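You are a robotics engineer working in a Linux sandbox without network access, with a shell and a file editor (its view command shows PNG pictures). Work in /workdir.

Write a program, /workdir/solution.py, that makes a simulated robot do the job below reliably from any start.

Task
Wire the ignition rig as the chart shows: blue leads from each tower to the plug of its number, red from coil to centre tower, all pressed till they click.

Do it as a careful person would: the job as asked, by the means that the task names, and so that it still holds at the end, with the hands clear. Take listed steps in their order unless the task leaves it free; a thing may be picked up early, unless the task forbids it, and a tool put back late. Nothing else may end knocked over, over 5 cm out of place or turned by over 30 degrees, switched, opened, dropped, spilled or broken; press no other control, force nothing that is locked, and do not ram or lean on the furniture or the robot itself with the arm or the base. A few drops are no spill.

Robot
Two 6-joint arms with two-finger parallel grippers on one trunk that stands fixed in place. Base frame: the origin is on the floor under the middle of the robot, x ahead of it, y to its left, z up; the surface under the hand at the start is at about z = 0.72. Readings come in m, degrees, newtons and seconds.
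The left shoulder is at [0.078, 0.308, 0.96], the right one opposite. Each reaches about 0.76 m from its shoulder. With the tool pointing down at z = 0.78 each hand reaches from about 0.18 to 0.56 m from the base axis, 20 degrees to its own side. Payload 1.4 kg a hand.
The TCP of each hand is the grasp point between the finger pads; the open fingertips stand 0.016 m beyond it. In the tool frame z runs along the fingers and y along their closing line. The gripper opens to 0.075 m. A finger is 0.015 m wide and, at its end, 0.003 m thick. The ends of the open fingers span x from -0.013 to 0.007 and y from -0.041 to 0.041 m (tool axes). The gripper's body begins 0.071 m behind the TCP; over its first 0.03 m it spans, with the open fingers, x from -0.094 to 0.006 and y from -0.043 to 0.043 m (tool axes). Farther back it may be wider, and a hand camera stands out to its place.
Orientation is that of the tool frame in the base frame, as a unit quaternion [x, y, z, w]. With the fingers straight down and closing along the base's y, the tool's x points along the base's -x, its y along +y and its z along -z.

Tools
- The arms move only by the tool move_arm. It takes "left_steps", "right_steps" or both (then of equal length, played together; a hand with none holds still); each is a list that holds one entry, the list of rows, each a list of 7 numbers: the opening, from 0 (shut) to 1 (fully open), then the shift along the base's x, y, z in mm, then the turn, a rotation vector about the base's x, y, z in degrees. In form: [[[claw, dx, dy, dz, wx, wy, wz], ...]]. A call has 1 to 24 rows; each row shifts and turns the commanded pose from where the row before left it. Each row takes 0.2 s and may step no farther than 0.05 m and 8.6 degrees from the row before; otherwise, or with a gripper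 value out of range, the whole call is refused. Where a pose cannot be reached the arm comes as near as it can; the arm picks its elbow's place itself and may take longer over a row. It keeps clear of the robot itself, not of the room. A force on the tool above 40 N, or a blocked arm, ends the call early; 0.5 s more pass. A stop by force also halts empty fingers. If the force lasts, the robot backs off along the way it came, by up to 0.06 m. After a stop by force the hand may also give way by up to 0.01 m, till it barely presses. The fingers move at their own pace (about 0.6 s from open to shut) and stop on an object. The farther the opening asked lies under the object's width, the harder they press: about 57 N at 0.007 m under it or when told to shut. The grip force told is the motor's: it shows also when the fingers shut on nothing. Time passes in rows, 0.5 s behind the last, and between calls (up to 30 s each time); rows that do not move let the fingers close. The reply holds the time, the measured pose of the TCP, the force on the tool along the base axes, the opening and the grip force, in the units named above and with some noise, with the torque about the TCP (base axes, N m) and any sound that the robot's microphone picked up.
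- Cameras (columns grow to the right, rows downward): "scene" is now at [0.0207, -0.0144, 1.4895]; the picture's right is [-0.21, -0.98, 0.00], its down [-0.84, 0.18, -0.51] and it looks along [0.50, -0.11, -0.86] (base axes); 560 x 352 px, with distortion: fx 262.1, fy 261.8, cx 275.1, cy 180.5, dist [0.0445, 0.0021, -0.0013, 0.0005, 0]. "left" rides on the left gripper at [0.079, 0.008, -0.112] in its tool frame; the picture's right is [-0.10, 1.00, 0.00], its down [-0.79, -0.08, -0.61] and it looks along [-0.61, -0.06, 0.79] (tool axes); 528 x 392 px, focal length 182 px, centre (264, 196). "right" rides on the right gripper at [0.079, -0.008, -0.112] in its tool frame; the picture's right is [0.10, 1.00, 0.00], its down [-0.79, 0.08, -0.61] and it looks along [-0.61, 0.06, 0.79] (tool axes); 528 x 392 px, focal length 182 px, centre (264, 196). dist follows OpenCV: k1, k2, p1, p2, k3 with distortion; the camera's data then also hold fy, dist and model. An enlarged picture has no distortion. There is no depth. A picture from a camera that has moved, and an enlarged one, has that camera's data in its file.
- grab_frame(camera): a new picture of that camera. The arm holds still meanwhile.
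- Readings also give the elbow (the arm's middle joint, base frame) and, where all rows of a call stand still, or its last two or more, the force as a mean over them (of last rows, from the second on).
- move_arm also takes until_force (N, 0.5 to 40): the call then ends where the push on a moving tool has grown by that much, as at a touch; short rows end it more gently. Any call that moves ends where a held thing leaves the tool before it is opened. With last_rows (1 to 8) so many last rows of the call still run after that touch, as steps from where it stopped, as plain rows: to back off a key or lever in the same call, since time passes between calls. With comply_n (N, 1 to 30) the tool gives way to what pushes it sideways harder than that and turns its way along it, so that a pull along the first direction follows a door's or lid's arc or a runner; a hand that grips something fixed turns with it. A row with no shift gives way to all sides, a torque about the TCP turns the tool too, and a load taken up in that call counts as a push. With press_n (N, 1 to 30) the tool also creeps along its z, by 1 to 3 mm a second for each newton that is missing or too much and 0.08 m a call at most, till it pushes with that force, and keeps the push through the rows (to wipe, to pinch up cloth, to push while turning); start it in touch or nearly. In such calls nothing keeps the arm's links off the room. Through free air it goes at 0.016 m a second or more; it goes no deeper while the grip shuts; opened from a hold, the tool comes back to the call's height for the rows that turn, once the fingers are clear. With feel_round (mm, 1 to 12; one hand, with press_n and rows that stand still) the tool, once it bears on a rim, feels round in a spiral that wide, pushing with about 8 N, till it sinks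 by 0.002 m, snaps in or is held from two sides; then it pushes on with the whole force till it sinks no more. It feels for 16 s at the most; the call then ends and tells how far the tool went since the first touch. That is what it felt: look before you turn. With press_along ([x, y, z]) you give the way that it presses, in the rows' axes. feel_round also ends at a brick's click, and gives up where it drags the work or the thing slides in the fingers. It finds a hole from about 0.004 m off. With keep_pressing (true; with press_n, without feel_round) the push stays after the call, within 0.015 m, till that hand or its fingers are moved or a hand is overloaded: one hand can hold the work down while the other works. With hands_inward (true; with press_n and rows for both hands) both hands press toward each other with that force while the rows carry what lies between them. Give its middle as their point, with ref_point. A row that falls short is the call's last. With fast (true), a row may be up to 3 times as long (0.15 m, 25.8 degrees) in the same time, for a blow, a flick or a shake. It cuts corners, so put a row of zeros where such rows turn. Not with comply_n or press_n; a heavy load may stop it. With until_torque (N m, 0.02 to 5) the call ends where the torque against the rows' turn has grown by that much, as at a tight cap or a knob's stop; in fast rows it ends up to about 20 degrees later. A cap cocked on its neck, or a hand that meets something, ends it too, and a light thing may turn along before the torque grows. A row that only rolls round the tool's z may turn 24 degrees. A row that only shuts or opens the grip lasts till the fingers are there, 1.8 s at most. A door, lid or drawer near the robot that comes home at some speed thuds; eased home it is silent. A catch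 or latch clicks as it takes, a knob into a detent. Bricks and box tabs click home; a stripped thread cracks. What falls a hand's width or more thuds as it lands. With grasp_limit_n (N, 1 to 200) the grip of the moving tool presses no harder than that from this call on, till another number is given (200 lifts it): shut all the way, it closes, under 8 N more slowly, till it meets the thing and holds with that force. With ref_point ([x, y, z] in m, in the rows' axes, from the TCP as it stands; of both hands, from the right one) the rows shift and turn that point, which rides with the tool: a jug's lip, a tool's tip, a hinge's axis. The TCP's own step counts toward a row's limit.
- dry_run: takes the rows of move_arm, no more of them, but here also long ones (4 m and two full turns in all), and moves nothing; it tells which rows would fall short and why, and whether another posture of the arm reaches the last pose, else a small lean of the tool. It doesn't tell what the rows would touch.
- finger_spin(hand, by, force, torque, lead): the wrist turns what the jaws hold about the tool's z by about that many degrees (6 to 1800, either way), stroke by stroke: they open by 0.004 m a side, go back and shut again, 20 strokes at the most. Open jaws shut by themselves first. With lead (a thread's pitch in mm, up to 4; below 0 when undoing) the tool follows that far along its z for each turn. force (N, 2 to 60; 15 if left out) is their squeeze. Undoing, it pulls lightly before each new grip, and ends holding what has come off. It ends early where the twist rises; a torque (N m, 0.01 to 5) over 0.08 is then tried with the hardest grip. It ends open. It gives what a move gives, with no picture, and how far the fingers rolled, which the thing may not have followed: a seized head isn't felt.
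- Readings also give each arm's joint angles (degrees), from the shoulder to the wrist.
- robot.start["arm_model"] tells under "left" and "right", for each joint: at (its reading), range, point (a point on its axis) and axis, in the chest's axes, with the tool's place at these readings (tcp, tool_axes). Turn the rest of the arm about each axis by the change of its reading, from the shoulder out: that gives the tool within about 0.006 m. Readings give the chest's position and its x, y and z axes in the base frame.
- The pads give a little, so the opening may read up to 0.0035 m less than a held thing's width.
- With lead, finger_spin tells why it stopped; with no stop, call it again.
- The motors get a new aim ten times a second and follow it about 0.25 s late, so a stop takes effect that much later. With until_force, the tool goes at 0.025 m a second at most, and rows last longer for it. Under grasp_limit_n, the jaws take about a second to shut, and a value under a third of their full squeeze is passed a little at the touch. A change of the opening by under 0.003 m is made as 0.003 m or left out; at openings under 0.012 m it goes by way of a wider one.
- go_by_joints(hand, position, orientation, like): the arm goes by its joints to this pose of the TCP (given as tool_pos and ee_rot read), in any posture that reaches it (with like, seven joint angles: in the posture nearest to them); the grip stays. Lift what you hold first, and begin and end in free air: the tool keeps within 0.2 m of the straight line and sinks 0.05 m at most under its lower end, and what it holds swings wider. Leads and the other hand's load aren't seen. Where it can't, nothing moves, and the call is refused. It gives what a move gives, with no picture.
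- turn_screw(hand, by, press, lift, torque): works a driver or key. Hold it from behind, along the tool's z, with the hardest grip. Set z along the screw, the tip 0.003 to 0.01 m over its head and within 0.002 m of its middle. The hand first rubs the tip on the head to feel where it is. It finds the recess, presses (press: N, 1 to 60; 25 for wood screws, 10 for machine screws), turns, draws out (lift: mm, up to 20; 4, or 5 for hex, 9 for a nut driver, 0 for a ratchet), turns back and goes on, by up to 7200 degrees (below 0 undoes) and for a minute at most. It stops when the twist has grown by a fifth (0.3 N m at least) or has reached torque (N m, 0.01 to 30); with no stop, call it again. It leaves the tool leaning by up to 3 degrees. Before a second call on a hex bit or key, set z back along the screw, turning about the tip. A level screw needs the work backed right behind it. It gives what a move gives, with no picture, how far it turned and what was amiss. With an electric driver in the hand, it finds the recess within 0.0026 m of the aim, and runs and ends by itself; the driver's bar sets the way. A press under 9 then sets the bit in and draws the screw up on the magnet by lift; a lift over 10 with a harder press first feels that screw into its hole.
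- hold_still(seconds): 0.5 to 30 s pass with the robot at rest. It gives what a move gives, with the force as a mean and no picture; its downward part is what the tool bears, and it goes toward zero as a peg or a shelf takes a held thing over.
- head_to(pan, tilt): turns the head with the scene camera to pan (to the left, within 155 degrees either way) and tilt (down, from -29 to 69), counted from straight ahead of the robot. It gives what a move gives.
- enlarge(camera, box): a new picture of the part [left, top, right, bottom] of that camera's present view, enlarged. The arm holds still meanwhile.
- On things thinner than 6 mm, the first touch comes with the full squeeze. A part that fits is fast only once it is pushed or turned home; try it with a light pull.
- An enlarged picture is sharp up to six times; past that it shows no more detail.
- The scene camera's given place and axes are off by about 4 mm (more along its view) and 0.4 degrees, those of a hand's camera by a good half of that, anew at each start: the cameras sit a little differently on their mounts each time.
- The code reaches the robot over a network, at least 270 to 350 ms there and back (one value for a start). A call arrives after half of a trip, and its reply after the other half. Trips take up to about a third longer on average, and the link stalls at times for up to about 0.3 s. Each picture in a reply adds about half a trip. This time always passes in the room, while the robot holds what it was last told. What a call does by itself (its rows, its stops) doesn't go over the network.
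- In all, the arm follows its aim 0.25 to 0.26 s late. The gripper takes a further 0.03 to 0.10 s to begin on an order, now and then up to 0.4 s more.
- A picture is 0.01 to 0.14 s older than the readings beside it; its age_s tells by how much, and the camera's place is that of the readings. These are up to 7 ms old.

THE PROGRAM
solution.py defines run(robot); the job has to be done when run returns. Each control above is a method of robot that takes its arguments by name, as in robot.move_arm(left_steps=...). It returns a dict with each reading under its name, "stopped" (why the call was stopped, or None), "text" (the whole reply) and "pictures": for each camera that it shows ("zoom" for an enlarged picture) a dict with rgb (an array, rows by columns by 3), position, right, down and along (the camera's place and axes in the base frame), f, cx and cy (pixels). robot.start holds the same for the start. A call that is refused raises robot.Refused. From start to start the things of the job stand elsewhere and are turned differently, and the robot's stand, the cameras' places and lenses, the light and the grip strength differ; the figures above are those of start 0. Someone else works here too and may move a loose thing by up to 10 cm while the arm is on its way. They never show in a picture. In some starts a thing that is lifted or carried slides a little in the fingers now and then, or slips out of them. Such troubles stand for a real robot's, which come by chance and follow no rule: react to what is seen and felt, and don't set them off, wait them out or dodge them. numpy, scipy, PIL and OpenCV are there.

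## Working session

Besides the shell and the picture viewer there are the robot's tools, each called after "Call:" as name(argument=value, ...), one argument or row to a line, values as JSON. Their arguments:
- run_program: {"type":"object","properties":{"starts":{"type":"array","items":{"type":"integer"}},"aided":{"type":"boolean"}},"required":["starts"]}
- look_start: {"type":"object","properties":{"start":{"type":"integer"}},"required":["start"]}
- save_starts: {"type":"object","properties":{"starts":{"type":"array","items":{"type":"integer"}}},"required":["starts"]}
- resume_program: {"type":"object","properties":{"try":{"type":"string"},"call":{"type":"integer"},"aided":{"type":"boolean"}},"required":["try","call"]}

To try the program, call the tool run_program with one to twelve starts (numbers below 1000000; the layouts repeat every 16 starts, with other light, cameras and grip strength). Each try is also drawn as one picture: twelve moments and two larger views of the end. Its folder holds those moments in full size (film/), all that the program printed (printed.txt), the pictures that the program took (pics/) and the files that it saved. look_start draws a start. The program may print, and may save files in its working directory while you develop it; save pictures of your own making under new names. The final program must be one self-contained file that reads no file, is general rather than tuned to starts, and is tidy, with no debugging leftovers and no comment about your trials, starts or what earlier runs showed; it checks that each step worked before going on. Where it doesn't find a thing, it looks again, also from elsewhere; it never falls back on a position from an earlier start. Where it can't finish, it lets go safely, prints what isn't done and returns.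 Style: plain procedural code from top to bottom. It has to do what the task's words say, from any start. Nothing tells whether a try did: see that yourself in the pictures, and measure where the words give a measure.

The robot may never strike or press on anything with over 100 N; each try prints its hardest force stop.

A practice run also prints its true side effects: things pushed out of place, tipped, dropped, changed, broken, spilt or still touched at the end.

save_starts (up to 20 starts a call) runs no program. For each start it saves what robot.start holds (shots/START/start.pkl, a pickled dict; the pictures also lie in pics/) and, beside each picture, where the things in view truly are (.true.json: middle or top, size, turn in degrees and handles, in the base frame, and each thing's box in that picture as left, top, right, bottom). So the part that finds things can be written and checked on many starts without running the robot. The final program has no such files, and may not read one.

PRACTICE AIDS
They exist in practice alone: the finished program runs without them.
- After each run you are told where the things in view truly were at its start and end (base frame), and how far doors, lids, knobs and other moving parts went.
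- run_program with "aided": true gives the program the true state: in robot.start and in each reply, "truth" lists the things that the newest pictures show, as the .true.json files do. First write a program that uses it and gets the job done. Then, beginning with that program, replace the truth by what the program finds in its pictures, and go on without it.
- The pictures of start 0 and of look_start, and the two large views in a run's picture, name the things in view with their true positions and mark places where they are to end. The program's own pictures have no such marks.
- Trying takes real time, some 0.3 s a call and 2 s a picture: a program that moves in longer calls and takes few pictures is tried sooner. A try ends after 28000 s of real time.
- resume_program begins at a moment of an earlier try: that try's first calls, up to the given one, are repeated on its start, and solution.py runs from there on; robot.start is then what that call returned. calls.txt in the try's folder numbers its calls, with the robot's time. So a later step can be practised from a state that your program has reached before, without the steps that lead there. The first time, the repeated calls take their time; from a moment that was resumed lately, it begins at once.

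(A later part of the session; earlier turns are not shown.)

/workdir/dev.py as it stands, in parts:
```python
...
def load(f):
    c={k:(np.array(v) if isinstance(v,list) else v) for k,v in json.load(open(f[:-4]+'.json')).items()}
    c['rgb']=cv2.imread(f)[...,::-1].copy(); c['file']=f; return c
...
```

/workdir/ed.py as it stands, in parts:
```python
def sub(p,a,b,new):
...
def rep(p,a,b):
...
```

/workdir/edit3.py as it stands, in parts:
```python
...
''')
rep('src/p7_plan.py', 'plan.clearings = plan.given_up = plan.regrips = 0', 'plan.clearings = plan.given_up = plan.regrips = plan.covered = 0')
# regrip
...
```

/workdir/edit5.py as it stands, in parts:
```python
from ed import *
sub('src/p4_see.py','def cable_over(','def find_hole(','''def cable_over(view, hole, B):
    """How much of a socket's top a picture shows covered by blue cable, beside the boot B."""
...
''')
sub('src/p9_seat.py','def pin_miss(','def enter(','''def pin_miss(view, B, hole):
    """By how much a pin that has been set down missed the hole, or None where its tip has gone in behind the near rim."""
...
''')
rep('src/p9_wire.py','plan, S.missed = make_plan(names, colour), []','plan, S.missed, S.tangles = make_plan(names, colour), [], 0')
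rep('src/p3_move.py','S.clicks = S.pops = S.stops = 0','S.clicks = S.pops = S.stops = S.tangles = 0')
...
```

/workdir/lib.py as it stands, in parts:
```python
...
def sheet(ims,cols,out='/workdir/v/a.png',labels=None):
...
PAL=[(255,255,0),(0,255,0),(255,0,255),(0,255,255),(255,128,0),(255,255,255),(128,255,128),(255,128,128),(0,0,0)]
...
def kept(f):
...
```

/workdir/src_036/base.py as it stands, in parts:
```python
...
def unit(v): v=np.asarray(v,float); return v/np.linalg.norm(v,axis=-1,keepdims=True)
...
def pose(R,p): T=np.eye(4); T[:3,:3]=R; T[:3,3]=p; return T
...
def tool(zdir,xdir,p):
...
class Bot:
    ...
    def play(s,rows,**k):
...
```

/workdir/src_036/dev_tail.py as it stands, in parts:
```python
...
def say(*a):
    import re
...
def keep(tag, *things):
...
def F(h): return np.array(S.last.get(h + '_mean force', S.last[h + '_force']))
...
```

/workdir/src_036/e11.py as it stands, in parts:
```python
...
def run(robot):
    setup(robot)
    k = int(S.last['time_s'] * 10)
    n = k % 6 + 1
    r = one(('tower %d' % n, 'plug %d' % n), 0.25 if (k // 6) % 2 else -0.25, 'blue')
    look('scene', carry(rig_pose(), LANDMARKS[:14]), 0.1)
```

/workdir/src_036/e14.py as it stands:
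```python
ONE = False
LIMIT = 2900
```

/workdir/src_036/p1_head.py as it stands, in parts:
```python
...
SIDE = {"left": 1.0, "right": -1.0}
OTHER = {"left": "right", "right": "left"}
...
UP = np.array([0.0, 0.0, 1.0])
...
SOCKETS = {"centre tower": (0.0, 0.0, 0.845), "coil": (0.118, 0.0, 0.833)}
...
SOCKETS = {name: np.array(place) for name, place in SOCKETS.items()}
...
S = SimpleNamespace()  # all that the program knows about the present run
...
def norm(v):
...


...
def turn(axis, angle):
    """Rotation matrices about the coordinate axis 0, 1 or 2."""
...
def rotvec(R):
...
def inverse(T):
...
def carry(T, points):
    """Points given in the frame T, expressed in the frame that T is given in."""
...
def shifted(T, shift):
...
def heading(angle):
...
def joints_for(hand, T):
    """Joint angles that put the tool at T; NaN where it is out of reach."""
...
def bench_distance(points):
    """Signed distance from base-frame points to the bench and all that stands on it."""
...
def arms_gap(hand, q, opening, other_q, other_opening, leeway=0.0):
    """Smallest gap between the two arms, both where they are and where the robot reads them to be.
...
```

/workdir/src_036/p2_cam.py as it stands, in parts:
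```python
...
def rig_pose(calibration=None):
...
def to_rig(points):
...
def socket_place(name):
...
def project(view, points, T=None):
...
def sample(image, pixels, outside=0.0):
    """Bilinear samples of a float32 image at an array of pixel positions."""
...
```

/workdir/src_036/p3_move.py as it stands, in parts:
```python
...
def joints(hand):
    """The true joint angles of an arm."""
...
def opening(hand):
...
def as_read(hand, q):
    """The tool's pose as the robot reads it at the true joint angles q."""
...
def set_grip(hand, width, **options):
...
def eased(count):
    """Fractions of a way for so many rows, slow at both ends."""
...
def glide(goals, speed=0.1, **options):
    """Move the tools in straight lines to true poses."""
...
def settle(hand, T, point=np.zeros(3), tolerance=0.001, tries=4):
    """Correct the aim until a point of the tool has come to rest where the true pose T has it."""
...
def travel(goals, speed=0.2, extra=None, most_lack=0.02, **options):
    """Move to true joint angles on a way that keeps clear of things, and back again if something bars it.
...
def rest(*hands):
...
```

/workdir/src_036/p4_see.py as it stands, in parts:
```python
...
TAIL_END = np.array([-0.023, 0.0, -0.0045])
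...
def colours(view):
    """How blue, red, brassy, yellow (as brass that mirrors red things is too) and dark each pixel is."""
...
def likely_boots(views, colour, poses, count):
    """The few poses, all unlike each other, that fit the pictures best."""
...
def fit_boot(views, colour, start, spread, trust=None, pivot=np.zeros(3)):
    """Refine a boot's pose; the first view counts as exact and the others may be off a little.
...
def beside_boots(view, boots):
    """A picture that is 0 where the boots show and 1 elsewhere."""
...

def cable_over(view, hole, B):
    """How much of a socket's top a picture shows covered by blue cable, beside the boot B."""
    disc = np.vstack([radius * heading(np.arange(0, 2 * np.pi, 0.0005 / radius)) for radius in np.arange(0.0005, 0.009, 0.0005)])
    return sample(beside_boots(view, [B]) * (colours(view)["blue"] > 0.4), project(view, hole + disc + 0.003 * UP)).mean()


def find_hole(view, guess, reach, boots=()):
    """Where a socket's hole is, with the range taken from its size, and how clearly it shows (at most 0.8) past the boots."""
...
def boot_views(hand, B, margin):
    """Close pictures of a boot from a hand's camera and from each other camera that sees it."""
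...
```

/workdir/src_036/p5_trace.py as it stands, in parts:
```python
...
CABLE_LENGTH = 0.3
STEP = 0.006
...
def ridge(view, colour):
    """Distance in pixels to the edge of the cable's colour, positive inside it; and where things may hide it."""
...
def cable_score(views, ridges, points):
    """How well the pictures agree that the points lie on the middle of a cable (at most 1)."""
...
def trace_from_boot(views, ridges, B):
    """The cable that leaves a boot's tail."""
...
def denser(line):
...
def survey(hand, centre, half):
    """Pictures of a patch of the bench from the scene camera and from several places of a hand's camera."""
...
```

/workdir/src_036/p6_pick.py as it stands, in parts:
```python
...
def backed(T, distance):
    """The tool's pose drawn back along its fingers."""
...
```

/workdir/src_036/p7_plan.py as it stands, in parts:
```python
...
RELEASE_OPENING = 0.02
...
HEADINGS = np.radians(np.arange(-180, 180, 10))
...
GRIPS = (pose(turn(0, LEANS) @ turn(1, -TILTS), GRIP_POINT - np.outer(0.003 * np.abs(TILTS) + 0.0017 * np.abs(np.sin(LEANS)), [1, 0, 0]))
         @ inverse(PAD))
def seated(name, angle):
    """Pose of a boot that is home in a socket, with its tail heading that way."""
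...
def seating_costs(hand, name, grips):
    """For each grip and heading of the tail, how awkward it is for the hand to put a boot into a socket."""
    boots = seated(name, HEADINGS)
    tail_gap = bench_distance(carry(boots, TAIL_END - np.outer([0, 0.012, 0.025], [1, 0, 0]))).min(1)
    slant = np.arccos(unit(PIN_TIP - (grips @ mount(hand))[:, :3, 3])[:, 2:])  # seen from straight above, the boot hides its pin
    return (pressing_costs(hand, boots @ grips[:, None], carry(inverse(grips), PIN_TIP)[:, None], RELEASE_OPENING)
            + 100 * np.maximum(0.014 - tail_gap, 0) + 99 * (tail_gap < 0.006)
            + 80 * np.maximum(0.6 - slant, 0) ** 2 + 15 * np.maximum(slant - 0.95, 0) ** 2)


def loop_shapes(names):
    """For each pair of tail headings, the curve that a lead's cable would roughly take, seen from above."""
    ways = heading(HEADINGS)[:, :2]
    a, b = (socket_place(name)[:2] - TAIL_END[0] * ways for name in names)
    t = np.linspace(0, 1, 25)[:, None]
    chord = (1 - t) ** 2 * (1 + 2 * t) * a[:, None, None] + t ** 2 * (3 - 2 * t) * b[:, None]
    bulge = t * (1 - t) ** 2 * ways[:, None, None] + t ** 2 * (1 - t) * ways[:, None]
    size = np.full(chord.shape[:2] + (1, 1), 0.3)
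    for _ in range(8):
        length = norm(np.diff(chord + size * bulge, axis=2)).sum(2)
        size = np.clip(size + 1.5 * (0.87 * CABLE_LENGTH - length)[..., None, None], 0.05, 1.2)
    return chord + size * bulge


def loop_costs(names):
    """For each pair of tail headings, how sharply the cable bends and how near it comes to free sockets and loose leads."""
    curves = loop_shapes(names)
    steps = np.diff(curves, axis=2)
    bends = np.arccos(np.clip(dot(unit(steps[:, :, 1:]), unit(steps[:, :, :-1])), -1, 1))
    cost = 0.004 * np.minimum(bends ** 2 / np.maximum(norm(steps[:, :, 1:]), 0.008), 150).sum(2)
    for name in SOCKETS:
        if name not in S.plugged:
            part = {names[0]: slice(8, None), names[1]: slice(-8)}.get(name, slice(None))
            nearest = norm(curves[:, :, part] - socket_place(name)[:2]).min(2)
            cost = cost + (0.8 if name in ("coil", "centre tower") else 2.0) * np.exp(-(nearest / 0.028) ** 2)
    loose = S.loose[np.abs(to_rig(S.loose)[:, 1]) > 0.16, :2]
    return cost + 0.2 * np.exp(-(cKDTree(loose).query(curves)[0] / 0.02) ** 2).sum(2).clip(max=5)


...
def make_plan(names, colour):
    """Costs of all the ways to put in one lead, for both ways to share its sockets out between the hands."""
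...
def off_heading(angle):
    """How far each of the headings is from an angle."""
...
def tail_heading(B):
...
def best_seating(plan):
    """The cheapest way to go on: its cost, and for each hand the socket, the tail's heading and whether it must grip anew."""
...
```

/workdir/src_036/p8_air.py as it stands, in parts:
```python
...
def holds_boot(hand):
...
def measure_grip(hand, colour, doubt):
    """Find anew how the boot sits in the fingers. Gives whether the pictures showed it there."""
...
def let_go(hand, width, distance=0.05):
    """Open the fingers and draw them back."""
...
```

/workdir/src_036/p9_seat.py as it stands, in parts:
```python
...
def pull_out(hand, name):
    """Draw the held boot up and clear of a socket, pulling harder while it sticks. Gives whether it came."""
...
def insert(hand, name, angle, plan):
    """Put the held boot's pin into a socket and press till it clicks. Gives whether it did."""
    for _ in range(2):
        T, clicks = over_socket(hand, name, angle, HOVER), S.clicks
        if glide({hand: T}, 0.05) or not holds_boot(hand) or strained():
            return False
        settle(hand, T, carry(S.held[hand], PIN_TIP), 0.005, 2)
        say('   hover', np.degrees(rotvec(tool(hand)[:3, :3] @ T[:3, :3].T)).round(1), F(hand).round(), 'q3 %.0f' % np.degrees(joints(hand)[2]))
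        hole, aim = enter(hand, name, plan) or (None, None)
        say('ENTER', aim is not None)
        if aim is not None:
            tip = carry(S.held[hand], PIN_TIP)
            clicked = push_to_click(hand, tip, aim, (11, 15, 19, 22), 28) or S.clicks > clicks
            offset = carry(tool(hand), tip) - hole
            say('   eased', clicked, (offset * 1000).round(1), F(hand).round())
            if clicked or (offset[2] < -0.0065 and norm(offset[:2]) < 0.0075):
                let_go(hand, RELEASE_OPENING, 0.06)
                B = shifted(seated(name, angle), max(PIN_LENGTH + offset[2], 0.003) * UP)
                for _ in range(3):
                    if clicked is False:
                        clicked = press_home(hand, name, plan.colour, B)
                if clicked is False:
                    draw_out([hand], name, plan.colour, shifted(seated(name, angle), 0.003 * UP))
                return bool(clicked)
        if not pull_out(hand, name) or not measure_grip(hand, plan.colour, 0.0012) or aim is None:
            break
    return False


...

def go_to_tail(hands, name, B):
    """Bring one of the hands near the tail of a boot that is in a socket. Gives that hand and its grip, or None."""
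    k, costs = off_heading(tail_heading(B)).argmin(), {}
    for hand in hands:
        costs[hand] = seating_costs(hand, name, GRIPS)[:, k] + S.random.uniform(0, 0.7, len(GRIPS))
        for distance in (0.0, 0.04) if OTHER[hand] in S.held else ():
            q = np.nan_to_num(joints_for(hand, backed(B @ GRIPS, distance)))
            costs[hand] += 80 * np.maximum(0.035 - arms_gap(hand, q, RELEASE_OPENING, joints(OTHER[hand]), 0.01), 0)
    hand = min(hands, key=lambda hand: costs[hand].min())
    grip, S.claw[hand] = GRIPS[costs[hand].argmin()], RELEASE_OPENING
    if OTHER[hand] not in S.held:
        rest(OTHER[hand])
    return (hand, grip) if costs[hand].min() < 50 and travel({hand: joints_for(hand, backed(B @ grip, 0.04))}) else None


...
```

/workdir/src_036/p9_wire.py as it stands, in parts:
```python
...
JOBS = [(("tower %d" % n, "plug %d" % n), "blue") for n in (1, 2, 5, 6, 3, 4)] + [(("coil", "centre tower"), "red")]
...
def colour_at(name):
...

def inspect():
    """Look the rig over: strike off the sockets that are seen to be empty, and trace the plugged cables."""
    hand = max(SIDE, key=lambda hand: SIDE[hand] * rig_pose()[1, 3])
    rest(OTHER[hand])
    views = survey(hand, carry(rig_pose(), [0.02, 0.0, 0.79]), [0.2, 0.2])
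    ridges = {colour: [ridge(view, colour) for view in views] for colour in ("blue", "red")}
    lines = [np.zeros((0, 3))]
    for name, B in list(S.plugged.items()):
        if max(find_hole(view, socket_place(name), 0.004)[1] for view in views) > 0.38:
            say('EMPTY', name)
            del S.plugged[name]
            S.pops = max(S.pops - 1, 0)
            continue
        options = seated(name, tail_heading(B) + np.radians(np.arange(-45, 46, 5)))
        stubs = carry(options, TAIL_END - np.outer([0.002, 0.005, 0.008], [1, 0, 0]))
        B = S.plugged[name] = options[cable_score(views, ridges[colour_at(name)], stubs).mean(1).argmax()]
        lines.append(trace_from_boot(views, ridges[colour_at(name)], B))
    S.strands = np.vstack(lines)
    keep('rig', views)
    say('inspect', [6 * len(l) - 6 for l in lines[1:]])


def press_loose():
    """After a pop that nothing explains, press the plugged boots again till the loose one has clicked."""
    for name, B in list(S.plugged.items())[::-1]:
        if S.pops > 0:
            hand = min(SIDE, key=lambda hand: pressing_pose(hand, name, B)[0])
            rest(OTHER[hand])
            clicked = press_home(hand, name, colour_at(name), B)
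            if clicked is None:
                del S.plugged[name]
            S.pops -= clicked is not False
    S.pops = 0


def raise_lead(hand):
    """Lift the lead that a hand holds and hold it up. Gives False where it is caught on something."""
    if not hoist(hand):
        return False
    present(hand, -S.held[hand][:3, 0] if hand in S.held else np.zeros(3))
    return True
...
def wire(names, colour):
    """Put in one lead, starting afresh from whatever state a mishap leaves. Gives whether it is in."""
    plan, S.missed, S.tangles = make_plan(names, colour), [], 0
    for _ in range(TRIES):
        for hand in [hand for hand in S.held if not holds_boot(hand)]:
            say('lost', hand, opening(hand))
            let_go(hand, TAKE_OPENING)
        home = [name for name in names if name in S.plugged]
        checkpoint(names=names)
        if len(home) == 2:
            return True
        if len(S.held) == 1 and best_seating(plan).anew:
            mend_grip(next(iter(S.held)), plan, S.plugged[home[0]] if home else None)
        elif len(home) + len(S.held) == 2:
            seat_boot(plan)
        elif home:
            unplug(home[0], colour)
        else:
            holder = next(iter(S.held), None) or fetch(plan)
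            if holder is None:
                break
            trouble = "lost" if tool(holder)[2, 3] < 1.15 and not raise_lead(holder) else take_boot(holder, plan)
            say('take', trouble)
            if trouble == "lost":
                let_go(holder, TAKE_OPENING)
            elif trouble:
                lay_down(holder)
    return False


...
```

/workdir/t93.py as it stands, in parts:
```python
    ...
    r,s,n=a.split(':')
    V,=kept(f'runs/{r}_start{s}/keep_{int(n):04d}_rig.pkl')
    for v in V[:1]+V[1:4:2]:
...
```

```bash
cd /workdir && cat > t94.py <<'EOF'
from lib import *
disc = np.vstack([radius * heading(np.arange(0, 2 * np.pi, 0.0005 / radius)) for radius in np.arange(0.0005, 0.009, 0.0005)])
n=0
for f in sorted(glob.glob('runs/033_start*/keep_*_rig.pkl')):
    V,=kept(f)
    for name in SOCKETS:
        if name in S.plugged: continue
        n+=1
        hole=socket_place(name)
        cov=[sample((colours(v)['blue']>0.4).astype(np.float32),project(v,hole+disc+0.003*UP)).mean() for v in V]
        ap=S.strands-hole
        ap=ap[(ap[:,2]>-0.002)&(ap[:,2]<0.04)]
        k=norm(ap[:,:2]).argmin() if len(ap) else None
        d=(1000*norm(ap[k,:2]),1000*ap[k,2]) if len(ap) else (99,99)
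        if np.sort(cov)[-2]>0.05 or d[0]<13:
            print(f[9:27],name,np.round(100*np.array(cov)),'d %.0f h %.0f'%d)
print(n)
EOF
python3 t94.py
```

```text
start0/keep_1004_r tower 3 [39. 38.  0.  0.  8.] d 12 h 25
start0/keep_1228_r centre tower [0. 1. 6. 0. 0.] d 11 h 10
start0/keep_1228_r tower 3 [ 5. 37.  0.  0.  0.] d 17 h 19
start0/keep_1414_r centre tower [0. 0. 1. 4. 2.] d 10 h 13
start0/keep_1414_r tower 4 [15. 14. 14. 13.  6.] d 9 h 4
start1/keep_0806_r tower 4 [43. 41. 41. 37. 45.] d 5 h 5
start1/keep_1016_r tower 4 [43. 42. 37. 40. 47.] d 5 h 5
start11/keep_0414_ centre tower [42. 50. 65. 58. 50.] d 3 h 2
start11/keep_0588_ centre tower [42. 52. 48. 74. 52.] d 2 h 3
start11/keep_0771_ centre tower [71. 75. 71. 81. 80.] d 3 h 7
start11/keep_0771_ tower 3 [ 0.  0.  0. 57. 31.] d 19 h 5
start11/keep_0940_ centre tower [71. 76. 72. 96. 79.] d 4 h 4
start11/keep_1173_ centre tower [71. 75. 86. 79. 70.] d 2 h 10
start11/keep_1426_ centre tower [71. 74. 55. 73. 85.] d 4 h 4
start12/keep_0396_ plug 3 [ 0. 43.  5.  0.  0.] d 85 h 16
start12/keep_0846_ plug 3 [ 0. 44. 31. 14.  0.] d 85 h 16
start15/keep_0227_ plug 2 [ 0.  1.  0. 30.  0.] d 10 h 22
start15/keep_0857_ plug 4 [23.  0. 46.  2. 25.] d 60 h 39
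start15/keep_1052_ plug 4 [17.  0. 46.  0.  0.] d 55 h 40
start2/keep_1107_r tower 3 [ 1.  7.  0. 36. 25.] d 11 h 6
start3/keep_0892_r plug 4 [45. 53. 28. 44.  0.] d 1 h 4
start3/keep_1054_r centre tower [15.  0.  0.  0. 38.] d 13 h 15
start3/keep_1054_r plug 4 [45. 50. 44. 54. 43.] d 3 h 6
start3/keep_1334_r centre tower [14.  0.  0.  0. 15.] d 14 h 15
start3/keep_1334_r coil [50. 42. 53. 48. 51.] d 1 h 4
start5/keep_0669_r plug 3 [ 0. 41.  4.  0. 45.] d 21 h 39
start5/keep_0862_r tower 4 [20.  0. 12. 65. 20.] d 13 h 16
start5/keep_0862_r plug 3 [ 0.  0. 39.  0. 43.] d 18 h 40
start5/keep_0862_r plug 6 [0. 0. 0. 0. 0.] d 9 h 23
start9/keep_0249_r coil [12. 39.  0.  0. 29.] d 3 h 24
start9/keep_0435_r coil [11.  0.  0. 36.  0.] d 4 h 25
start9/keep_0718_r coil [13. 18.  0. 36.  0.] d 3 h 24
start9/keep_0989_r coil [12. 25.  0.  0. 27.] d 2 h 23
start9/keep_0989_r plug 4 [ 0. 33. 18.  0. 36.] d 4 h 20
start9/keep_1366_r coil [22. 33.  0.  0.  0.] d 1 h 22
start9/keep_1366_r tower 4 [36. 40. 47. 32. 41.] d 3 h 11
start9/keep_1366_r plug 4 [35. 46.  1.  0.  0.] d 1 h 14
428
```

```bash
cd /workdir && cat > t95.py <<'EOF'
from lib import *
ims=[];lab=[]
for a in sys.argv[1:]:
    r,s,n=a.split(':')
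    V,=kept(f'runs/{r}_start{s}/keep_{int(n):04d}_rig.pkl')
    xs=np.linspace(0.2,-0.17,400); ys=np.linspace(0.22,-0.22,476)
    g=carry(rig_pose(),np.stack(np.broadcast_arrays(xs[:,None],ys[None,:],0.815),-1).reshape(-1,3))
    v=max(V,key=lambda v: unit(v.T[:3,3]-carry(rig_pose(),[0,0,0.8]))[2])
    im=sample(v.rgb.astype(np.float32),project(v,g)).reshape(400,476,3)
    im=(255*(im/255.)**.7).astype(np.uint8).copy()
    def px(p):
        q=to_rig(p); return np.c_[(0.22-q[:,1])/0.44*475,(0.2-q[:,0])/0.37*399]
    for k in (1,2,3,4,5,6):
        names=('tower %d'%k,'plug %d'%k)
        if all(n_ in S.plugged for n_ in names):
            i,j=(off_heading(tail_heading(S.plugged[n_])).argmin() for n_ in names)
            c=loop_shapes(names)[i,j]; u=px(np.c_[c,0*c[:,0]])
            cv2.polylines(im,[(u*8).astype(np.int32)],False,PAL[k],1,cv2.LINE_AA,3); cv2.putText(im,str(k),tuple(u[12].astype(int)),0,0.5,PAL[k],1,cv2.LINE_AA)
    ims.append(im); lab.append(a)
sheet(ims,3,labels=lab)
EOF
python3 t95.py 033:1:806 033:11:414 033:3:892 033:3:1334 033:9:249 033:9:1366 033:12:1255 033:15:1052 033:0:1414
```

```text
(no output)
```

View /workdir/v/a.png

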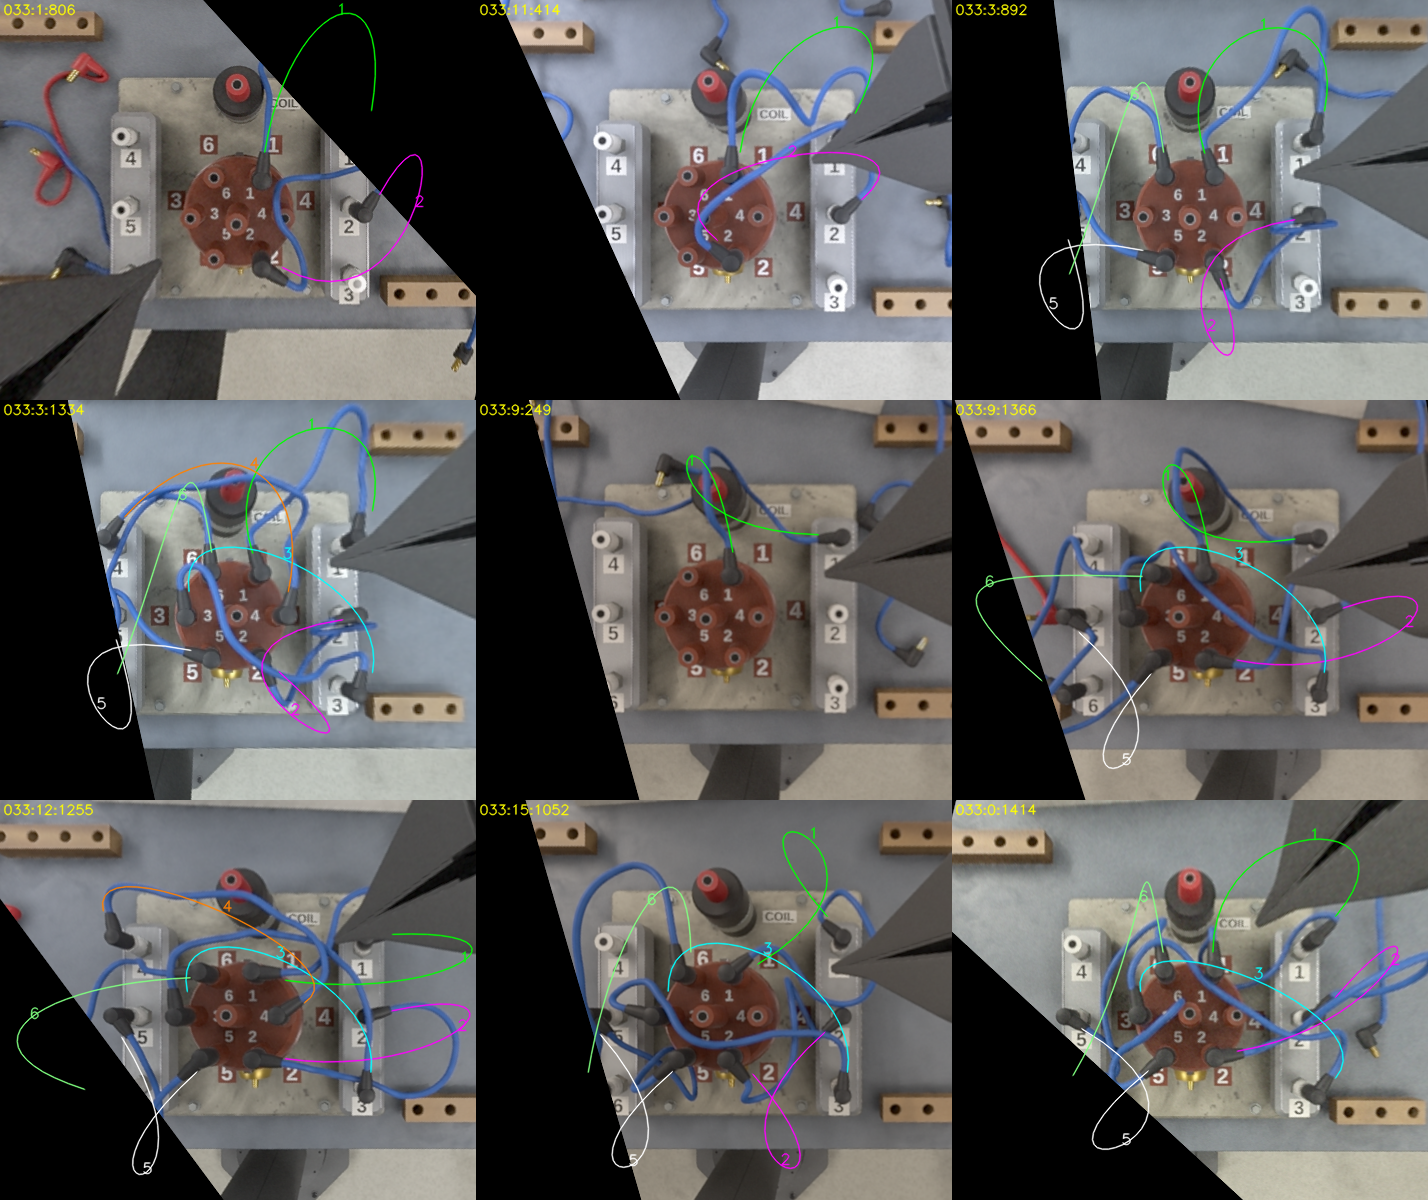

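```bash
cd /workdir && cat > t96.py <<'EOF'
from lib import *
for s in (0,1,3,9,11,12,15):
    H={}
    for f in sorted(glob.glob(f'runs/033_start{s}/ck_*.pkl')+glob.glob(f'runs/033_start{s}/keep_*_rig.pkl'),key=lambda f:int(''.join(c for c in os.path.basename(f) if c.isdigit()))):
        d=pickle.load(open(f,'rb')); st=d[0] if 'ck_' in f else d[1]
        for n,B in st['plugged'].items():
            h=round(np.degrees(tail_heading(B)))
            if n not in H or ('rig' in f): H.setdefault(n,[]).append(h)
    print(s,{n[0]+n[-1]:h for n,h in H.items()})
EOF
python3 t96.py; grep -h -B1 -A1 "pop" runs/03[0-6]*/log.txt | cut -c1-130 | head -60
```

```text
0 {'t1': [-10, 5, 5, 5, 5, 5], 'p1': [-50, -40, -45, -40, -40, -40], 't2': [-100, -80, -80, -80, -80], 'p2': [-40, -40, -45, -40, -40], 'p5': [-140, -140, -120, -120], 't5': [130, 130, 130, 130], 't6': [10, 10, 10], 'p6': [-20, -25, -25], 'p3': [-30, -35], 't3': [10, 10]}
1 {'p1': [-20, -15, -10, -10], 't1': [-10, -10, -5, -10], 'p2': [-40, -30, -35], 't2': [-110, -120, -120], 'p5': [40, 40], 't5': [110, 110], 'p6': [-160]}
3 {'t1': [10, 20, 20, 20, 20, 20, 20], 'p1': [-10, -10, -10, -10, -10, -10, -10], 't2': [-160, -155, -155, -155, -125, -125], 'p2': [120, 105, 105, 105, 105, 105], 't5': [110, 80, 75, 75, 75], 'p5': [-150, -160, -165, -160, -165], 'p6': [-10, -20, -15, -20], 't6': [10, 10, 10, 10], 't3': [10, 10, 15], 'p3': [-10, -15, -10], 'p4': [-30, -35], 't4': [-20, -10]}
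9 {'p1': [90, 95, 95, 100, 95, 100], 't1': [0, 10, 10, 10, 10, 10], 'p2': [-70, -65, -65, -65, -65], 't2': [-100, -100, -100, -100, -100], 'p5': [-130, -125, -125, -125], 't5': [140, 140, 140, 140], 't6': [90, 90, 95], 'p6': [60, 55, 55], 't3': [10, 15], 'p3': [-10, -10]}
11 {'t1': [-10, -5, -5, -5, -5, -5, -5, -5], 'p1': [-30, -30, -30, -30, -30, -30, -30, -30], 'p2': [-50, -45, -45, -50, -45, -45, -45], 't2': [50, 50, 55, 50, 50, 50, 50], 'p5': [70, 70, 70, 70, 70, 70], 't5': [100, 100, 100, 95, 100, 100], 'p6': [-20, -20, -20, -20, -20], 't6': [10, 10, 10, 10, 10], 't3': [20, 20, 20, 20], 'p3': [-10, 0, 0, 0], 't4': [-60, -35, -35], 'p4': [-90, -90, -90]}
12 {'p1': [-80, -85, -85, -85, -85, -85, -85], 't1': [-100, -95, -95, -95, -95, -95, -95], 'p2': [-80, -75, -75, -75, -75, -80], 't2': [-100, -100, -100, -100, -100, -100], 'p5': [-140, -145, -145, -145, -150], 't5': [130, 130, 130, 130, 130], 't6': [90, 90, 90, 95], 'p6': [60, 70, 70, 70], 't3': [10, 10, 10], 'p3': [-10, -5, -5], 'p4': [10, 10], 't4': [-60, -55]}
15 {'p1': [50, 45, 45, 45, 45, 45, 45], 't1': [-50, -55, -55, -55, -55, -55, -55], 'p2': [130, 130, 130, 130, 130, 130], 't2': [-140, -145, -145, -145, -145, -145], 'p5': [-140, -135, -135, -135, -135], 't5': [130, 125, 125, 125, 125], 't6': [10, 10, 5, 10], 'p6': [-20, -10, -10, -10], 't3': [10, 5, 10], 'p3': [-10, -5, -5], 'p4': [-40, -30], 't4': [-20, -25]}
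[389 651s cpu34]    pull 16 -15.4 [ -5.  -2. -17.] 0.0093
[390 652s cpu34] {heard: pop}
[390 652s cpu34]    pull 20 4.6 [-2. -0. -7.] 0.0093
--
[239 456s cpu30]    pull 24 1.4 [-10.  14. -24.] 0.0099
[240 458s cpu30] {heard: pop}
[240 458s cpu30]    pull 28 106.7 [ 0. -1. -2.] 0.0099
--
[391 763s cpu70]    pull 20 -6.9 [ -9.  10. -21.] 0.0108
[392 764s cpu70] {heard: pop}
[392 764s cpu70]    pull 24 7.7 [ -7.   8. -15.] 0.0108
--
[282 547s cpu46]    pull 28 -8.0 [  0.  -6. -24.] 0.0104
[283 548s cpu46] {heard: pop}
[283 548s cpu46]    pull 32 33.1 [ 1. -0. -4.] 0.0104
--
[1075 2238s cpu248]    pull 20 -7.4 [-11.  -9. -19.] 0.01
[1076 2240s cpu248] {heard: pop}
[1076 2240s cpu248]    pull 24 10.4 [ 5.  2. -2.] 0.01
--
[300 588s cpu49]    pull 28 -9.6 [ -9.  -6. -25.] 0.0098
[301 590s cpu49] {heard: pop}
[301 590s cpu49]    pull 32 44.6 [ -8.  -5. -12.] 0.0098
--
[282 551s cpu66]    pull 20 -10.3 [ -4.  -1. -17.] 0.0108
[283 552s cpu66] {heard: pop}
[283 552s cpu66]    pull 24 8.9 [-2. -1. -5.] 0.0108
--
[377 741s cpu84]    pull 24 -9.6 [ -0.   3. -23.] 0.0107
[378 743s cpu84] {heard: pop}
[378 743s cpu84]    pull 28 14.3 [ 1.  2. -9.] 0.0107
--
[262 583s cpu65]    pull 20 -3.7 [-15.  -5. -19.] 0.0107
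[263 585s cpu65] {heard: pop}
[263 585s cpu65]    pull 24 60.1 [ 0. -0. -3.] 0.0107
```

```bash
cd /workdir && cat ed.py && cat chk.py && cat > edit6.py <<'EOF'
from ed import *
p='src/p9_seat.py'
s=open(p).read()
i=s.index('def go_to_tail(')
open(p,'w').write(s[:i].rstrip()+'\n')
open('src/p9_tail.py','w').write('''

# ---------------------------------------------------------------- turning or drawing out a boot that is in its socket

SWIVELS = np.radians([-80, -60, -40, 40, 60, 80])
COVERING = 0.0115


def arc_costs(costs, start, change):
    """For each grip, the highest of the costs on the way from a heading of the tail through a change of it."""
    return costs[:, off_heading(start + change / 2) < abs(change) / 2 + 0.09].max(1)


def go_to_tail(hands, name, B, change):
    """Bring one of the hands near the tail of a boot that is in a socket. Gives that hand and its grip, or None."""
    costs = {}
    for hand in hands:
        costs[hand] = arc_costs(seating_costs(hand, name, GRIPS), tail_heading(B), change) + S.random.uniform(0, 0.7, len(GRIPS))
        for distance in (0.0, 0.04) if OTHER[hand] in S.held else ():
            q = np.nan_to_num(joints_for(hand, backed(B @ GRIPS, distance)))
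            costs[hand] += 80 * np.maximum(0.035 - arms_gap(hand, q, RELEASE_OPENING, joints(OTHER[hand]), 0.01), 0)
    hand = min(hands, key=lambda hand: costs[hand].min())
    grip, S.claw[hand] = GRIPS[costs[hand].argmin()], RELEASE_OPENING
    if OTHER[hand] not in S.held:
        rest(OTHER[hand])
    return (hand, grip) if costs[hand].min() < 50 and travel({hand: joints_for(hand, backed(B @ grip, 0.04))}) else None


def take_tail(hands, name, B, change=0.0):
    """Grip a boot that is in a socket by its tail, which may have swung round. Gives the hand that holds it, or None."""
    colour = colour_at(name)
    for attempt in range(3):
        hand, grip = go_to_tail(hands, name, B, change) or (None, None)
        if hand is None:
            continue
        views = boot_views(hand, B, 0.025)
        seen = likely_boots(views, colour, B @ pose(turn(2, HEADINGS), np.zeros(3)), 1)[0]
        swung, B = norm(rotvec(seen[:3, :3] @ B[:3, :3].T)), seen
        keep('hand', views, B); say('   swung %.0f' % np.degrees(swung))
        if swung > 0.4 and attempt < 2:
            continue
        for distance in (0.025, 0.012, 0.0):
            spread = np.array([0.003, 0.003, 0.002, 0.02, 0.02, 0.15])
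            B, shares, _ = fit_boot(boot_views(hand, B, 0.018), colour, B, spread, spread)
            say('   seated', shares.round(2))
            glide({hand: backed(B @ grip, distance)}, 0.04)
            settle(hand, backed(B @ grip, distance), tolerance=0.0015)
        set_grip(hand, 0.0)
        say('closed', opening(hand))
        if holds_boot(hand):
            S.held[hand] = inverse(tool(hand)) @ B
            return hand
        let_go(hand, RELEASE_OPENING)
    return None


def draw_out(hands, name, B):
    """Take a boot out of a socket. Gives whether it came."""
    for _ in range(2):
        hand, pops = take_tail(hands, name, B), S.pops
        if hand and pull_out(hand, name):
            S.pops = max(pops, S.pops - 1)
            measure_grip(hand, colour_at(name), 0.002)
            return True
        if hand:
            let_go(hand, RELEASE_OPENING)
    return False


def unplug(name):
    """Take a seated boot out again."""
    B = S.plugged.pop(name)
    if not draw_out(list(SIDE), name, B):
        S.plugged[name] = B


def passing(line, place):
    """How narrowly a cable passes over a place; where it lies lower or much higher, it counts as farther off."""
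    apart = denser(line) - place
    height = apart[:, 2]
    return (norm(apart[:, :2]) + np.maximum(np.maximum(0.15 * height, -2 * height), height - 0.025)).min()


def choose_swivel(lines, covered):
    """Which boot to turn, and by what angle, so that its cable comes off the covered sockets. Gives None where none will do."""
    free = [socket_place(name) for name in SOCKETS if name not in S.plugged]
    best = (1.5, None)
    for name, line in lines.items():
        if min(passing(line, socket_place(other)) for other in covered) > COVERING:
            continue
        B, arm = S.plugged.pop(name), line - socket_place(name)
        costs = np.vstack([seating_costs(hand, name, GRIPS) for hand in SIDE])
        S.plugged[name] = B
        along = np.maximum(1 - STEP * np.arange(len(line))[:, None] / CABLE_LENGTH, 0) ** 2
        nearness = [sum(np.exp(-(passing(line + along * (arm @ turn(2, -change) - arm), place) / 0.02) ** 2) for place in free)
                    for change in np.r_[0, SWIVELS]]
        for change, near in zip(SWIVELS, nearness[1:]):
            cost = (4 * (near - nearness[0]) + 0.2 * arc_costs(costs, tail_heading(B), change).min() + 0.3 * abs(change)
                    + S.random.uniform(0, 0.5))
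            say('   swivel?', name, np.degrees(change).round(), 'near %.2f -> %.2f cost %.1f' % (nearness[0], near, cost))
            best = min(best, (cost, (name, change)), key=lambda option: option[0])
    return best[1]


def swivel(name, change):
    """Turn a seated boot in its socket."""
    B = S.plugged.pop(name)
    hand = take_tail(list(SIDE), name, B, change)
    if hand:
        now = tool(hand) @ S.held[hand]
        turns = turn(2, change * eased(int(abs(change) / 0.05)))
        path = as_read(hand, joints_for(hand, pose(turns @ now[:3, :3], now[:3, 3] - 0.001 * UP) @ inverse(S.held[hand])))
        path = path[np.cumsum(np.isnan(path).any((1, 2))) == 0]
        say('   before', F(hand).round(), S.last[hand + '_torque'])
        stopped = len(path) and play({hand: path}, until_torque=0.8)
        B = seated(name, tail_heading(tool(hand) @ S.held[hand]))
        say('SWIVEL', name, hand, np.degrees([tail_heading(now), change, tail_heading(B)]).round(), stopped, F(hand).round(), S.last[hand + '_torque'], opening(hand))
        let_go(hand, RELEASE_OPENING)
    S.plugged[name] = B
''')
rep(p,'draw_out([hand], name, plan.colour, shifted(','draw_out([hand], name, shifted(')
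w='src/p9_wire.py'
rep(w,'unplug(home[0], colour)','unplug(home[0])')
sub(w,'def inspect():','def press_loose():','''def inspect():
    """Look the rig over and strike off the sockets that are seen to be empty.

    Gives the cable that leaves each plugged boot, and the free sockets over which one of them lies.
    """
    hand = max(SIDE, key=lambda hand: SIDE[hand] * rig_pose()[1, 3])
    rest(OTHER[hand])
    views = survey(hand, carry(rig_pose(), [0.02, 0.0, 0.79]), [0.2, 0.2])
    ridges = {colour: [ridge(view, colour) for view in views] for colour in ("blue", "red")}
    lines = {}
    for name, B in list(S.plugged.items()):
        if max(find_hole(view, socket_place(name), 0.004)[1] for view in views) > 0.38:
            say('EMPTY', name)
            del S.plugged[name]
            S.pops = max(S.pops - 1, 0)
            continue
        options = seated(name, tail_heading(B) + np.radians(np.arange(-45, 46, 5)))
        stubs = carry(options, TAIL_END - np.outer([0.002, 0.005, 0.008], [1, 0, 0]))
        B = S.plugged[name] = options[cable_score(views, ridges[colour_at(name)], stubs).mean(1).argmax()]
        lines[name] = trace_from_boot(views, ridges[colour_at(name)], B)
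    S.strands = np.vstack([np.zeros((0, 3)), *lines.values()])
    covered = [name for name in SOCKETS if name not in S.plugged
               and any(passing(line, socket_place(name)) < COVERING for line in lines.values())
               and any(cable_over(view, socket_place(name)) > 0.1 for view in views)]
    keep('rig', views, lines)
    say('inspect', [6 * len(l) - 6 for l in lines.values()], covered, {n[0] + n[-1]: int(np.degrees(tail_heading(B))) for n, B in S.plugged.items()})
    return lines, covered


def clear_sockets():
    """Look the rig over, and turn plugged boots till their cables have come off the sockets that are still free."""
    for turned in range(4):
        lines, covered = inspect()
        choice = covered and turned < 3 and choose_swivel(lines, covered)
        if not choice:
            return
        swivel(*choice)


''')
rep(w,'''            inspect()
            press_loose()''','''            clear_sockets()
            press_loose()''')
v='src/p4_see.py'
rep(v,'''def cable_over(view, hole, B):
    """How much of a socket's top a picture shows covered by blue cable, beside the boot B."""''','''def cable_over(view, hole, boots=()):
    """How much of a socket's top a picture shows covered by blue cable, beside the boots."""''')
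rep(v,'beside_boots(view, [B]) * (colours','beside_boots(view, boots) * (colours')
s=open(p).read().replace('cable_over(view, hole, B)','cable_over(view, hole, [B])'); open(p,'w').write(s)
rep('src/p7_plan.py','(0.8 if name in ("coil", "centre tower") else 2.0) * np.exp','2.0 * np.exp')
EOF
python3 edit6.py && grep -n "def inspect" -A3 src/p9_wire.py | head; grep -n "def press_loose" src/p9_wire.py; ls src/p[1-9]_*.py; ./mk.sh src/p[1-9]_*.py src/dev_tail.py src/e14.py; python3 chk.py
```

```text
def sub(p,a,b,new):
    s=open(p).read(); i=s.index(a); j=s.index(b,i) if b else len(s); open(p,'w').write(s[:i]+new+s[j:])
def rep(p,a,b):
    s=open(p).read(); assert s.count(a)==1,(a,s.count(a)); open(p,'w').write(s.replace(a,b))
import ast,builtins,sys
src=open('/workdir/solution.py').read(); t=ast.parse(src)
g=set(dir(builtins))
for n in ast.walk(t):
    if isinstance(n,(ast.FunctionDef,ast.ClassDef)): g.add(n.name)
for n in t.body:
    for m in ast.walk(n) if not isinstance(n,ast.FunctionDef) else []:
        if isinstance(m,ast.Name) and isinstance(m.ctx,ast.Store): g.add(m.id)
        if isinstance(m,ast.alias): g.add((m.asname or m.name).split('.')[0])
used=set()
for f in [n for n in t.body if isinstance(n,ast.FunctionDef)]:
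    loc={m.id for m in ast.walk(f) if isinstance(m,ast.Name) and isinstance(m.ctx,ast.Store)}|{m.arg for m in ast.walk(f) if isinstance(m,ast.arg)}|{(m.asname or m.name) for m in ast.walk(f) if isinstance(m,ast.alias)}|{m.name for m in ast.walk(f) if isinstance(m,ast.ExceptHandler)}
    loads={m.id for m in ast.walk(f) if isinstance(m,ast.Name) and isinstance(m.ctx,ast.Load)}
    for x in loads-loc-g: print('undefined',x,'in',f.name)
    for x in {m.id for m in ast.walk(f) if isinstance(m,ast.Name) and isinstance(m.ctx,ast.Store)}-loads-{'_'}: print('unused local',x,'in',f.name)
used={m.id for m in ast.walk(t) if isinstance(m,ast.Name) and isinstance(m.ctx,ast.Load)}
print('unused globals',sorted(g-set(dir(builtins))-used))
at=lambda c:{m.attr for m in ast.walk(t) if isinstance(m,ast.Attribute) and isinstance(m.value,ast.Name) and m.value.id=='S' and isinstance(m.ctx,c)}
print('S unset',at(ast.Load)-at(ast.Store),'S unread',at(ast.Store)-at(ast.Load))
59:def inspect():
60-    """Look the rig over and strike off the sockets that are seen to be empty.
61-
62-    Gives the cable that leaves each plugged boot, and the free sockets over which one of them lies.
98:def press_loose():
src/p1_head.py
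src/p2_cam.py
src/p3_move.py
src/p4_see.py
src/p5_trace.py
src/p6_pick.py
src/p7_plan.py
src/p8_air.py
src/p9_seat.py
src/p9_swing.py
src/p9_tail.py
src/p9_wire.py
unused globals ['_', 'os', 'restore', 'savelog', 'sys']
S unset set() S unread set()
```

```bash
cd /workdir && cat > t97.py <<'EOF'
from lib import *
os.environ['SAY']='1'
for a in sys.argv[1:]:
    r,s,n=a.split(':')
    V,*_=kept(f'runs/{r}_start{s}/keep_{int(n):04d}_rig.pkl')
    R=[ridge(v,'blue') for v in V]
    lines={n_:trace_from_boot(V,R,B) for n_,B in S.plugged.items()}
    covered = [name for name in SOCKETS if name not in S.plugged
               and any(passing(line, socket_place(name)) < COVERING for line in lines.values())
               and any(cable_over(view, socket_place(name)) > 0.1 for view in V)]
    print(a,covered); t=time.process_time()
    if covered: c=choose_swivel(lines,covered); print(c and (c[0],np.degrees(c[1])),'cpu %.1f'%(time.process_time()-t))
EOF
python3 t97.py 033:1:806 033:11:414 033:3:892 033:3:1334 033:9:249 033:9:1366 033:0:1414 | awk '/swivel\?/{printf "%s%s %s:%s>%s c%s | ", substr($2,1,1),$3,$4,$6,$8,$10; next}{print ""; print}'
```

```text
033:1:806 ['tower 4']
p2 -80.0:0.92>0.95 c1.0 | p2 -60.0:0.92>0.99 c0.7 | p2 -40.0:0.92>0.99 c0.8 | p2 40.0:0.92>0.92 c0.6 | p2 60.0:0.92>0.97 c1.0 | p2 80.0:0.92>0.99 c1.0 | t2 -80.0:0.94>0.78 c19.7 | t2 -60.0:0.94>0.86 c0.7 | t2 -40.0:0.94>0.95 c0.4 | t2 40.0:0.94>0.74 c-0.2 | t2 60.0:0.94>0.51 c-0.9 | t2 80.0:0.94>0.69 c-0.3 | 
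('tower 2', np.float64(59.99999999999999)) cpu 0.3

033:11:414 ['centre tower']
t2 -80.0:1.19>0.81 c19.3 | t2 -60.0:1.19>1.11 c20.6 | t2 -40.0:1.19>1.10 c20.0 | t2 40.0:1.19>1.62 c2.6 | t2 60.0:1.19>1.80 c3.3 | t2 80.0:1.19>1.74 c3.0 | 
None cpu 0.1

033:3:892 ['plug 4']
t5 -80.0:1.09>0.46 c18.2 | t5 -60.0:1.09>0.87 c-0.2 | t5 -40.0:1.09>1.26 c1.1 | t5 40.0:1.09>0.95 c-0.1 | t5 60.0:1.09>0.99 c0.4 | t5 80.0:1.09>0.92 c0.0 | p6 -80.0:1.00>0.01 c-3.3 | p6 -60.0:1.00>0.03 c-3.1 | p6 -40.0:1.00>0.12 c-2.9 | p6 40.0:1.00>0.33 c-2.1 | p6 60.0:1.00>0.28 c-2.0 | p6 80.0:1.00>0.39 c-1.7 | t6 -80.0:1.07>0.80 c19.6 | t6 -60.0:1.07>1.31 c1.5 | t6 -40.0:1.07>1.27 c1.1 | t6 40.0:1.07>1.03 c0.5 | t6 60.0:1.07>0.74 c-0.5 | t6 80.0:1.07>0.29 c-2.4 | 
('plug 6', np.float64(-80.0)) cpu 0.5

033:3:1334 ['coil']
p4 -80.0:0.99>0.01 c-3.1 | p4 -60.0:0.99>0.02 c-3.2 | p4 -40.0:0.99>0.11 c-2.8 | p4 40.0:0.99>0.30 c-2.3 | p4 60.0:0.99>0.24 c-2.4 | p4 80.0:0.99>0.32 c-2.0 | t4 -80.0:0.99>0.72 c-0.6 | t4 -60.0:0.99>0.91 c0.1 | t4 -40.0:0.99>1.00 c0.6 | t4 40.0:0.99>0.74 c19.5 | t4 60.0:0.99>0.41 c18.5 | t4 80.0:0.99>0.24 c18.0 | 
('plug 4', np.float64(-59.99999999999999)) cpu 0.4

033:9:249 ['coil']
p1 -80.0:0.88>0.47 c-0.9 | p1 -60.0:0.88>0.58 c-0.4 | p1 -40.0:0.88>0.70 c-0.4 | p1 40.0:0.88>0.97 c1.8 | p1 60.0:0.88>1.00 c20.8 | p1 80.0:0.88>0.97 c21.0 | t1 -80.0:0.86>0.01 c-2.6 | t1 -60.0:0.86>0.01 c-2.8 | t1 -40.0:0.86>0.05 c-2.7 | t1 40.0:0.86>0.21 c-1.9 | t1 60.0:0.86>0.31 c-1.5 | t1 80.0:0.86>0.66 c-0.4 | 
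('tower 1', np.float64(-59.99999999999999)) cpu 0.3

033:9:1366 ['coil', 'tower 4', 'plug 4']
p1 -80.0:0.95>0.61 c-0.4 | p1 -60.0:0.95>0.72 c-0.2 | p1 -40.0:0.95>0.82 c-0.0 | p1 40.0:0.95>0.98 c1.2 | p1 60.0:0.95>0.99 c20.8 | p1 80.0:0.95>1.00 c20.7 | t1 -80.0:0.92>0.01 c-3.1 | t1 -60.0:0.92>0.01 c-3.0 | t1 -40.0:0.92>0.06 c-3.1 | t1 40.0:0.92>0.10 c-2.9 | t1 60.0:0.92>0.03 c-2.9 | t1 80.0:0.92>0.02 c17.3 | t6 -80.0:0.98>0.04 c-3.1 | t6 -60.0:0.98>0.13 c-2.8 | t6 -40.0:0.98>0.44 c-1.5 | t6 40.0:0.98>0.06 c16.7 | t6 60.0:0.98>0.02 c36.4 | t6 80.0:0.98>0.06 c36.9 | p6 -80.0:0.96>0.19 c-2.2 | p6 -60.0:0.96>0.45 c-1.4 | p6 -40.0:0.96>0.80 c0.1 | p6 40.0:0.96>0.77 c-0.4 | p6 60.0:0.96>0.58 c-0.7 | p6 80.0:0.96>0.40 c-1.4 | p3 -80.0:0.99>0.04 c-3.3 | p3 -60.0:0.99>0.06 c-3.2 | p3 -40.0:0.99>0.17 c-3.0 | p3 40.0:0.99>0.58 c-1.1 | p3 60.0:0.99>0.48 c-1.5 | p3 80.0:0.99>0.41 c-1.7 | 
('plug 3', np.float64(-80.0)) cpu 0.8

033:0:1414 ['tower 4']
p3 -80.0:0.82>0.18 c-1.4 | p3 -60.0:0.82>0.19 c-2.0 | p3 -40.0:0.82>0.27 c-1.9 | p3 40.0:0.82>0.82 c0.3 | p3 60.0:0.82>0.61 c-0.1 | p3 80.0:0.82>0.54 c-0.4 | 
('plug 3', np.float64(-59.99999999999999)) cpu 0.2
```

```bash
cd /workdir && cat > edit7.py <<'EOF'
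from ed import *
p='src/p7_plan.py'
rep(p,'''    tail_gap = bench_distance(carry(boots, TAIL_END - np.outer([0, 0.012, 0.025], [1, 0, 0]))).min(1)
''','')
rep(p,'''            + 100 * np.maximum(0.014 - tail_gap, 0) + 99 * (tail_gap < 0.006)
''','')
rep(p,'''def loop_shapes(names):''','''def tail_costs(name):
    """For each heading, how near the tail of a boot in a socket comes to the things about it."""
    gap = bench_distance(carry(seated(name, HEADINGS), TAIL_END - np.outer([0, 0.009, 0.018, 0.027], [1, 0, 0]))).min(1)
    return 120 * np.maximum(0.014 - gap, 0) + 30 * (gap < 0.008)


def loop_shapes(names):''')
rep(p,'''    for name in SOCKETS:
        if name not in S.plugged:
            part''','''    cost = cost + tail_costs(names[0])[:, None] + tail_costs(names[1])
    for name in SOCKETS:
        if name not in S.plugged:
            part''')
t='src/p9_tail.py'
rep(t,'''        costs = np.vstack([seating_costs(hand, name, GRIPS) for hand in SIDE])
''','''        tail = tail_costs(name)
        costs = np.vstack([seating_costs(hand, name, GRIPS) for hand in SIDE]) + tail - tail[off_heading(tail_heading(B)).argmin()]
''')
EOF
python3 edit7.py; cat > t98.py <<'EOF'
from lib import *
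V,*_=kept('runs/033_start12/keep_1255_rig.pkl')
P=dict(S.plugged); print(np.degrees(rotvec(rig_pose()[:3,:3])))
S.plugged={}
for names,c in JOBS:
    for n in names: print(n.ljust(13),''.join('#' if x>20 else '+' if x>0.3 else '.' for x in tail_costs(n)))
    pl=make_plan(names,c); b=best_seating(pl); print('   ',round(b.cost,1),b.sockets,{h:np.degrees(a).round() for h,a in b.angles.items()})
    for h in SIDE: S.plugged[b.sockets[h]]=seated(b.sockets[h],b.angles[h])
EOF
python3 t98.py | sed 's/np.float64//g'
```

```text
[ 0.      0.     -2.0968]
tower 1       ..............................+#####
plug 1        ....................................
    0.7 {'left': 'tower 1', 'right': 'plug 1'} {'left': (-20.0), 'right': (-10.0)}
tower 2       ..................+#####............
plug 2        ....................................
    1.6 {'left': 'tower 2', 'right': 'plug 2'} {'left': (-100.0), 'right': (-80.0)}
tower 5       ......+#####+#####..................
plug 5        ....................................
    1.0 {'left': 'plug 5', 'right': 'tower 5'} {'left': (-140.0), 'right': (130.0)}
tower 6       +#####+#####........................
plug 6        ....................................
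    1.2 {'left': 'plug 6', 'right': 'tower 6'} {'left': (60.0), 'right': (90.0)}
tower 3       +#####+#####+#####..................
plug 3        ....................................
    0.9 {'left': 'tower 3', 'right': 'plug 3'} {'left': (10.0), 'right': (-10.0)}
tower 4       ..................+#####+#####+#####
plug 4        ....................................
    0.7 {'left': 'plug 4', 'right': 'tower 4'} {'left': (-90.0), 'right': (-60.0)}
coil          ....................................
centre tower  ....................................
    0.3 {'left': 'centre tower', 'right': 'coil'} {'left': (-60.0), 'right': (-60.0)}
```

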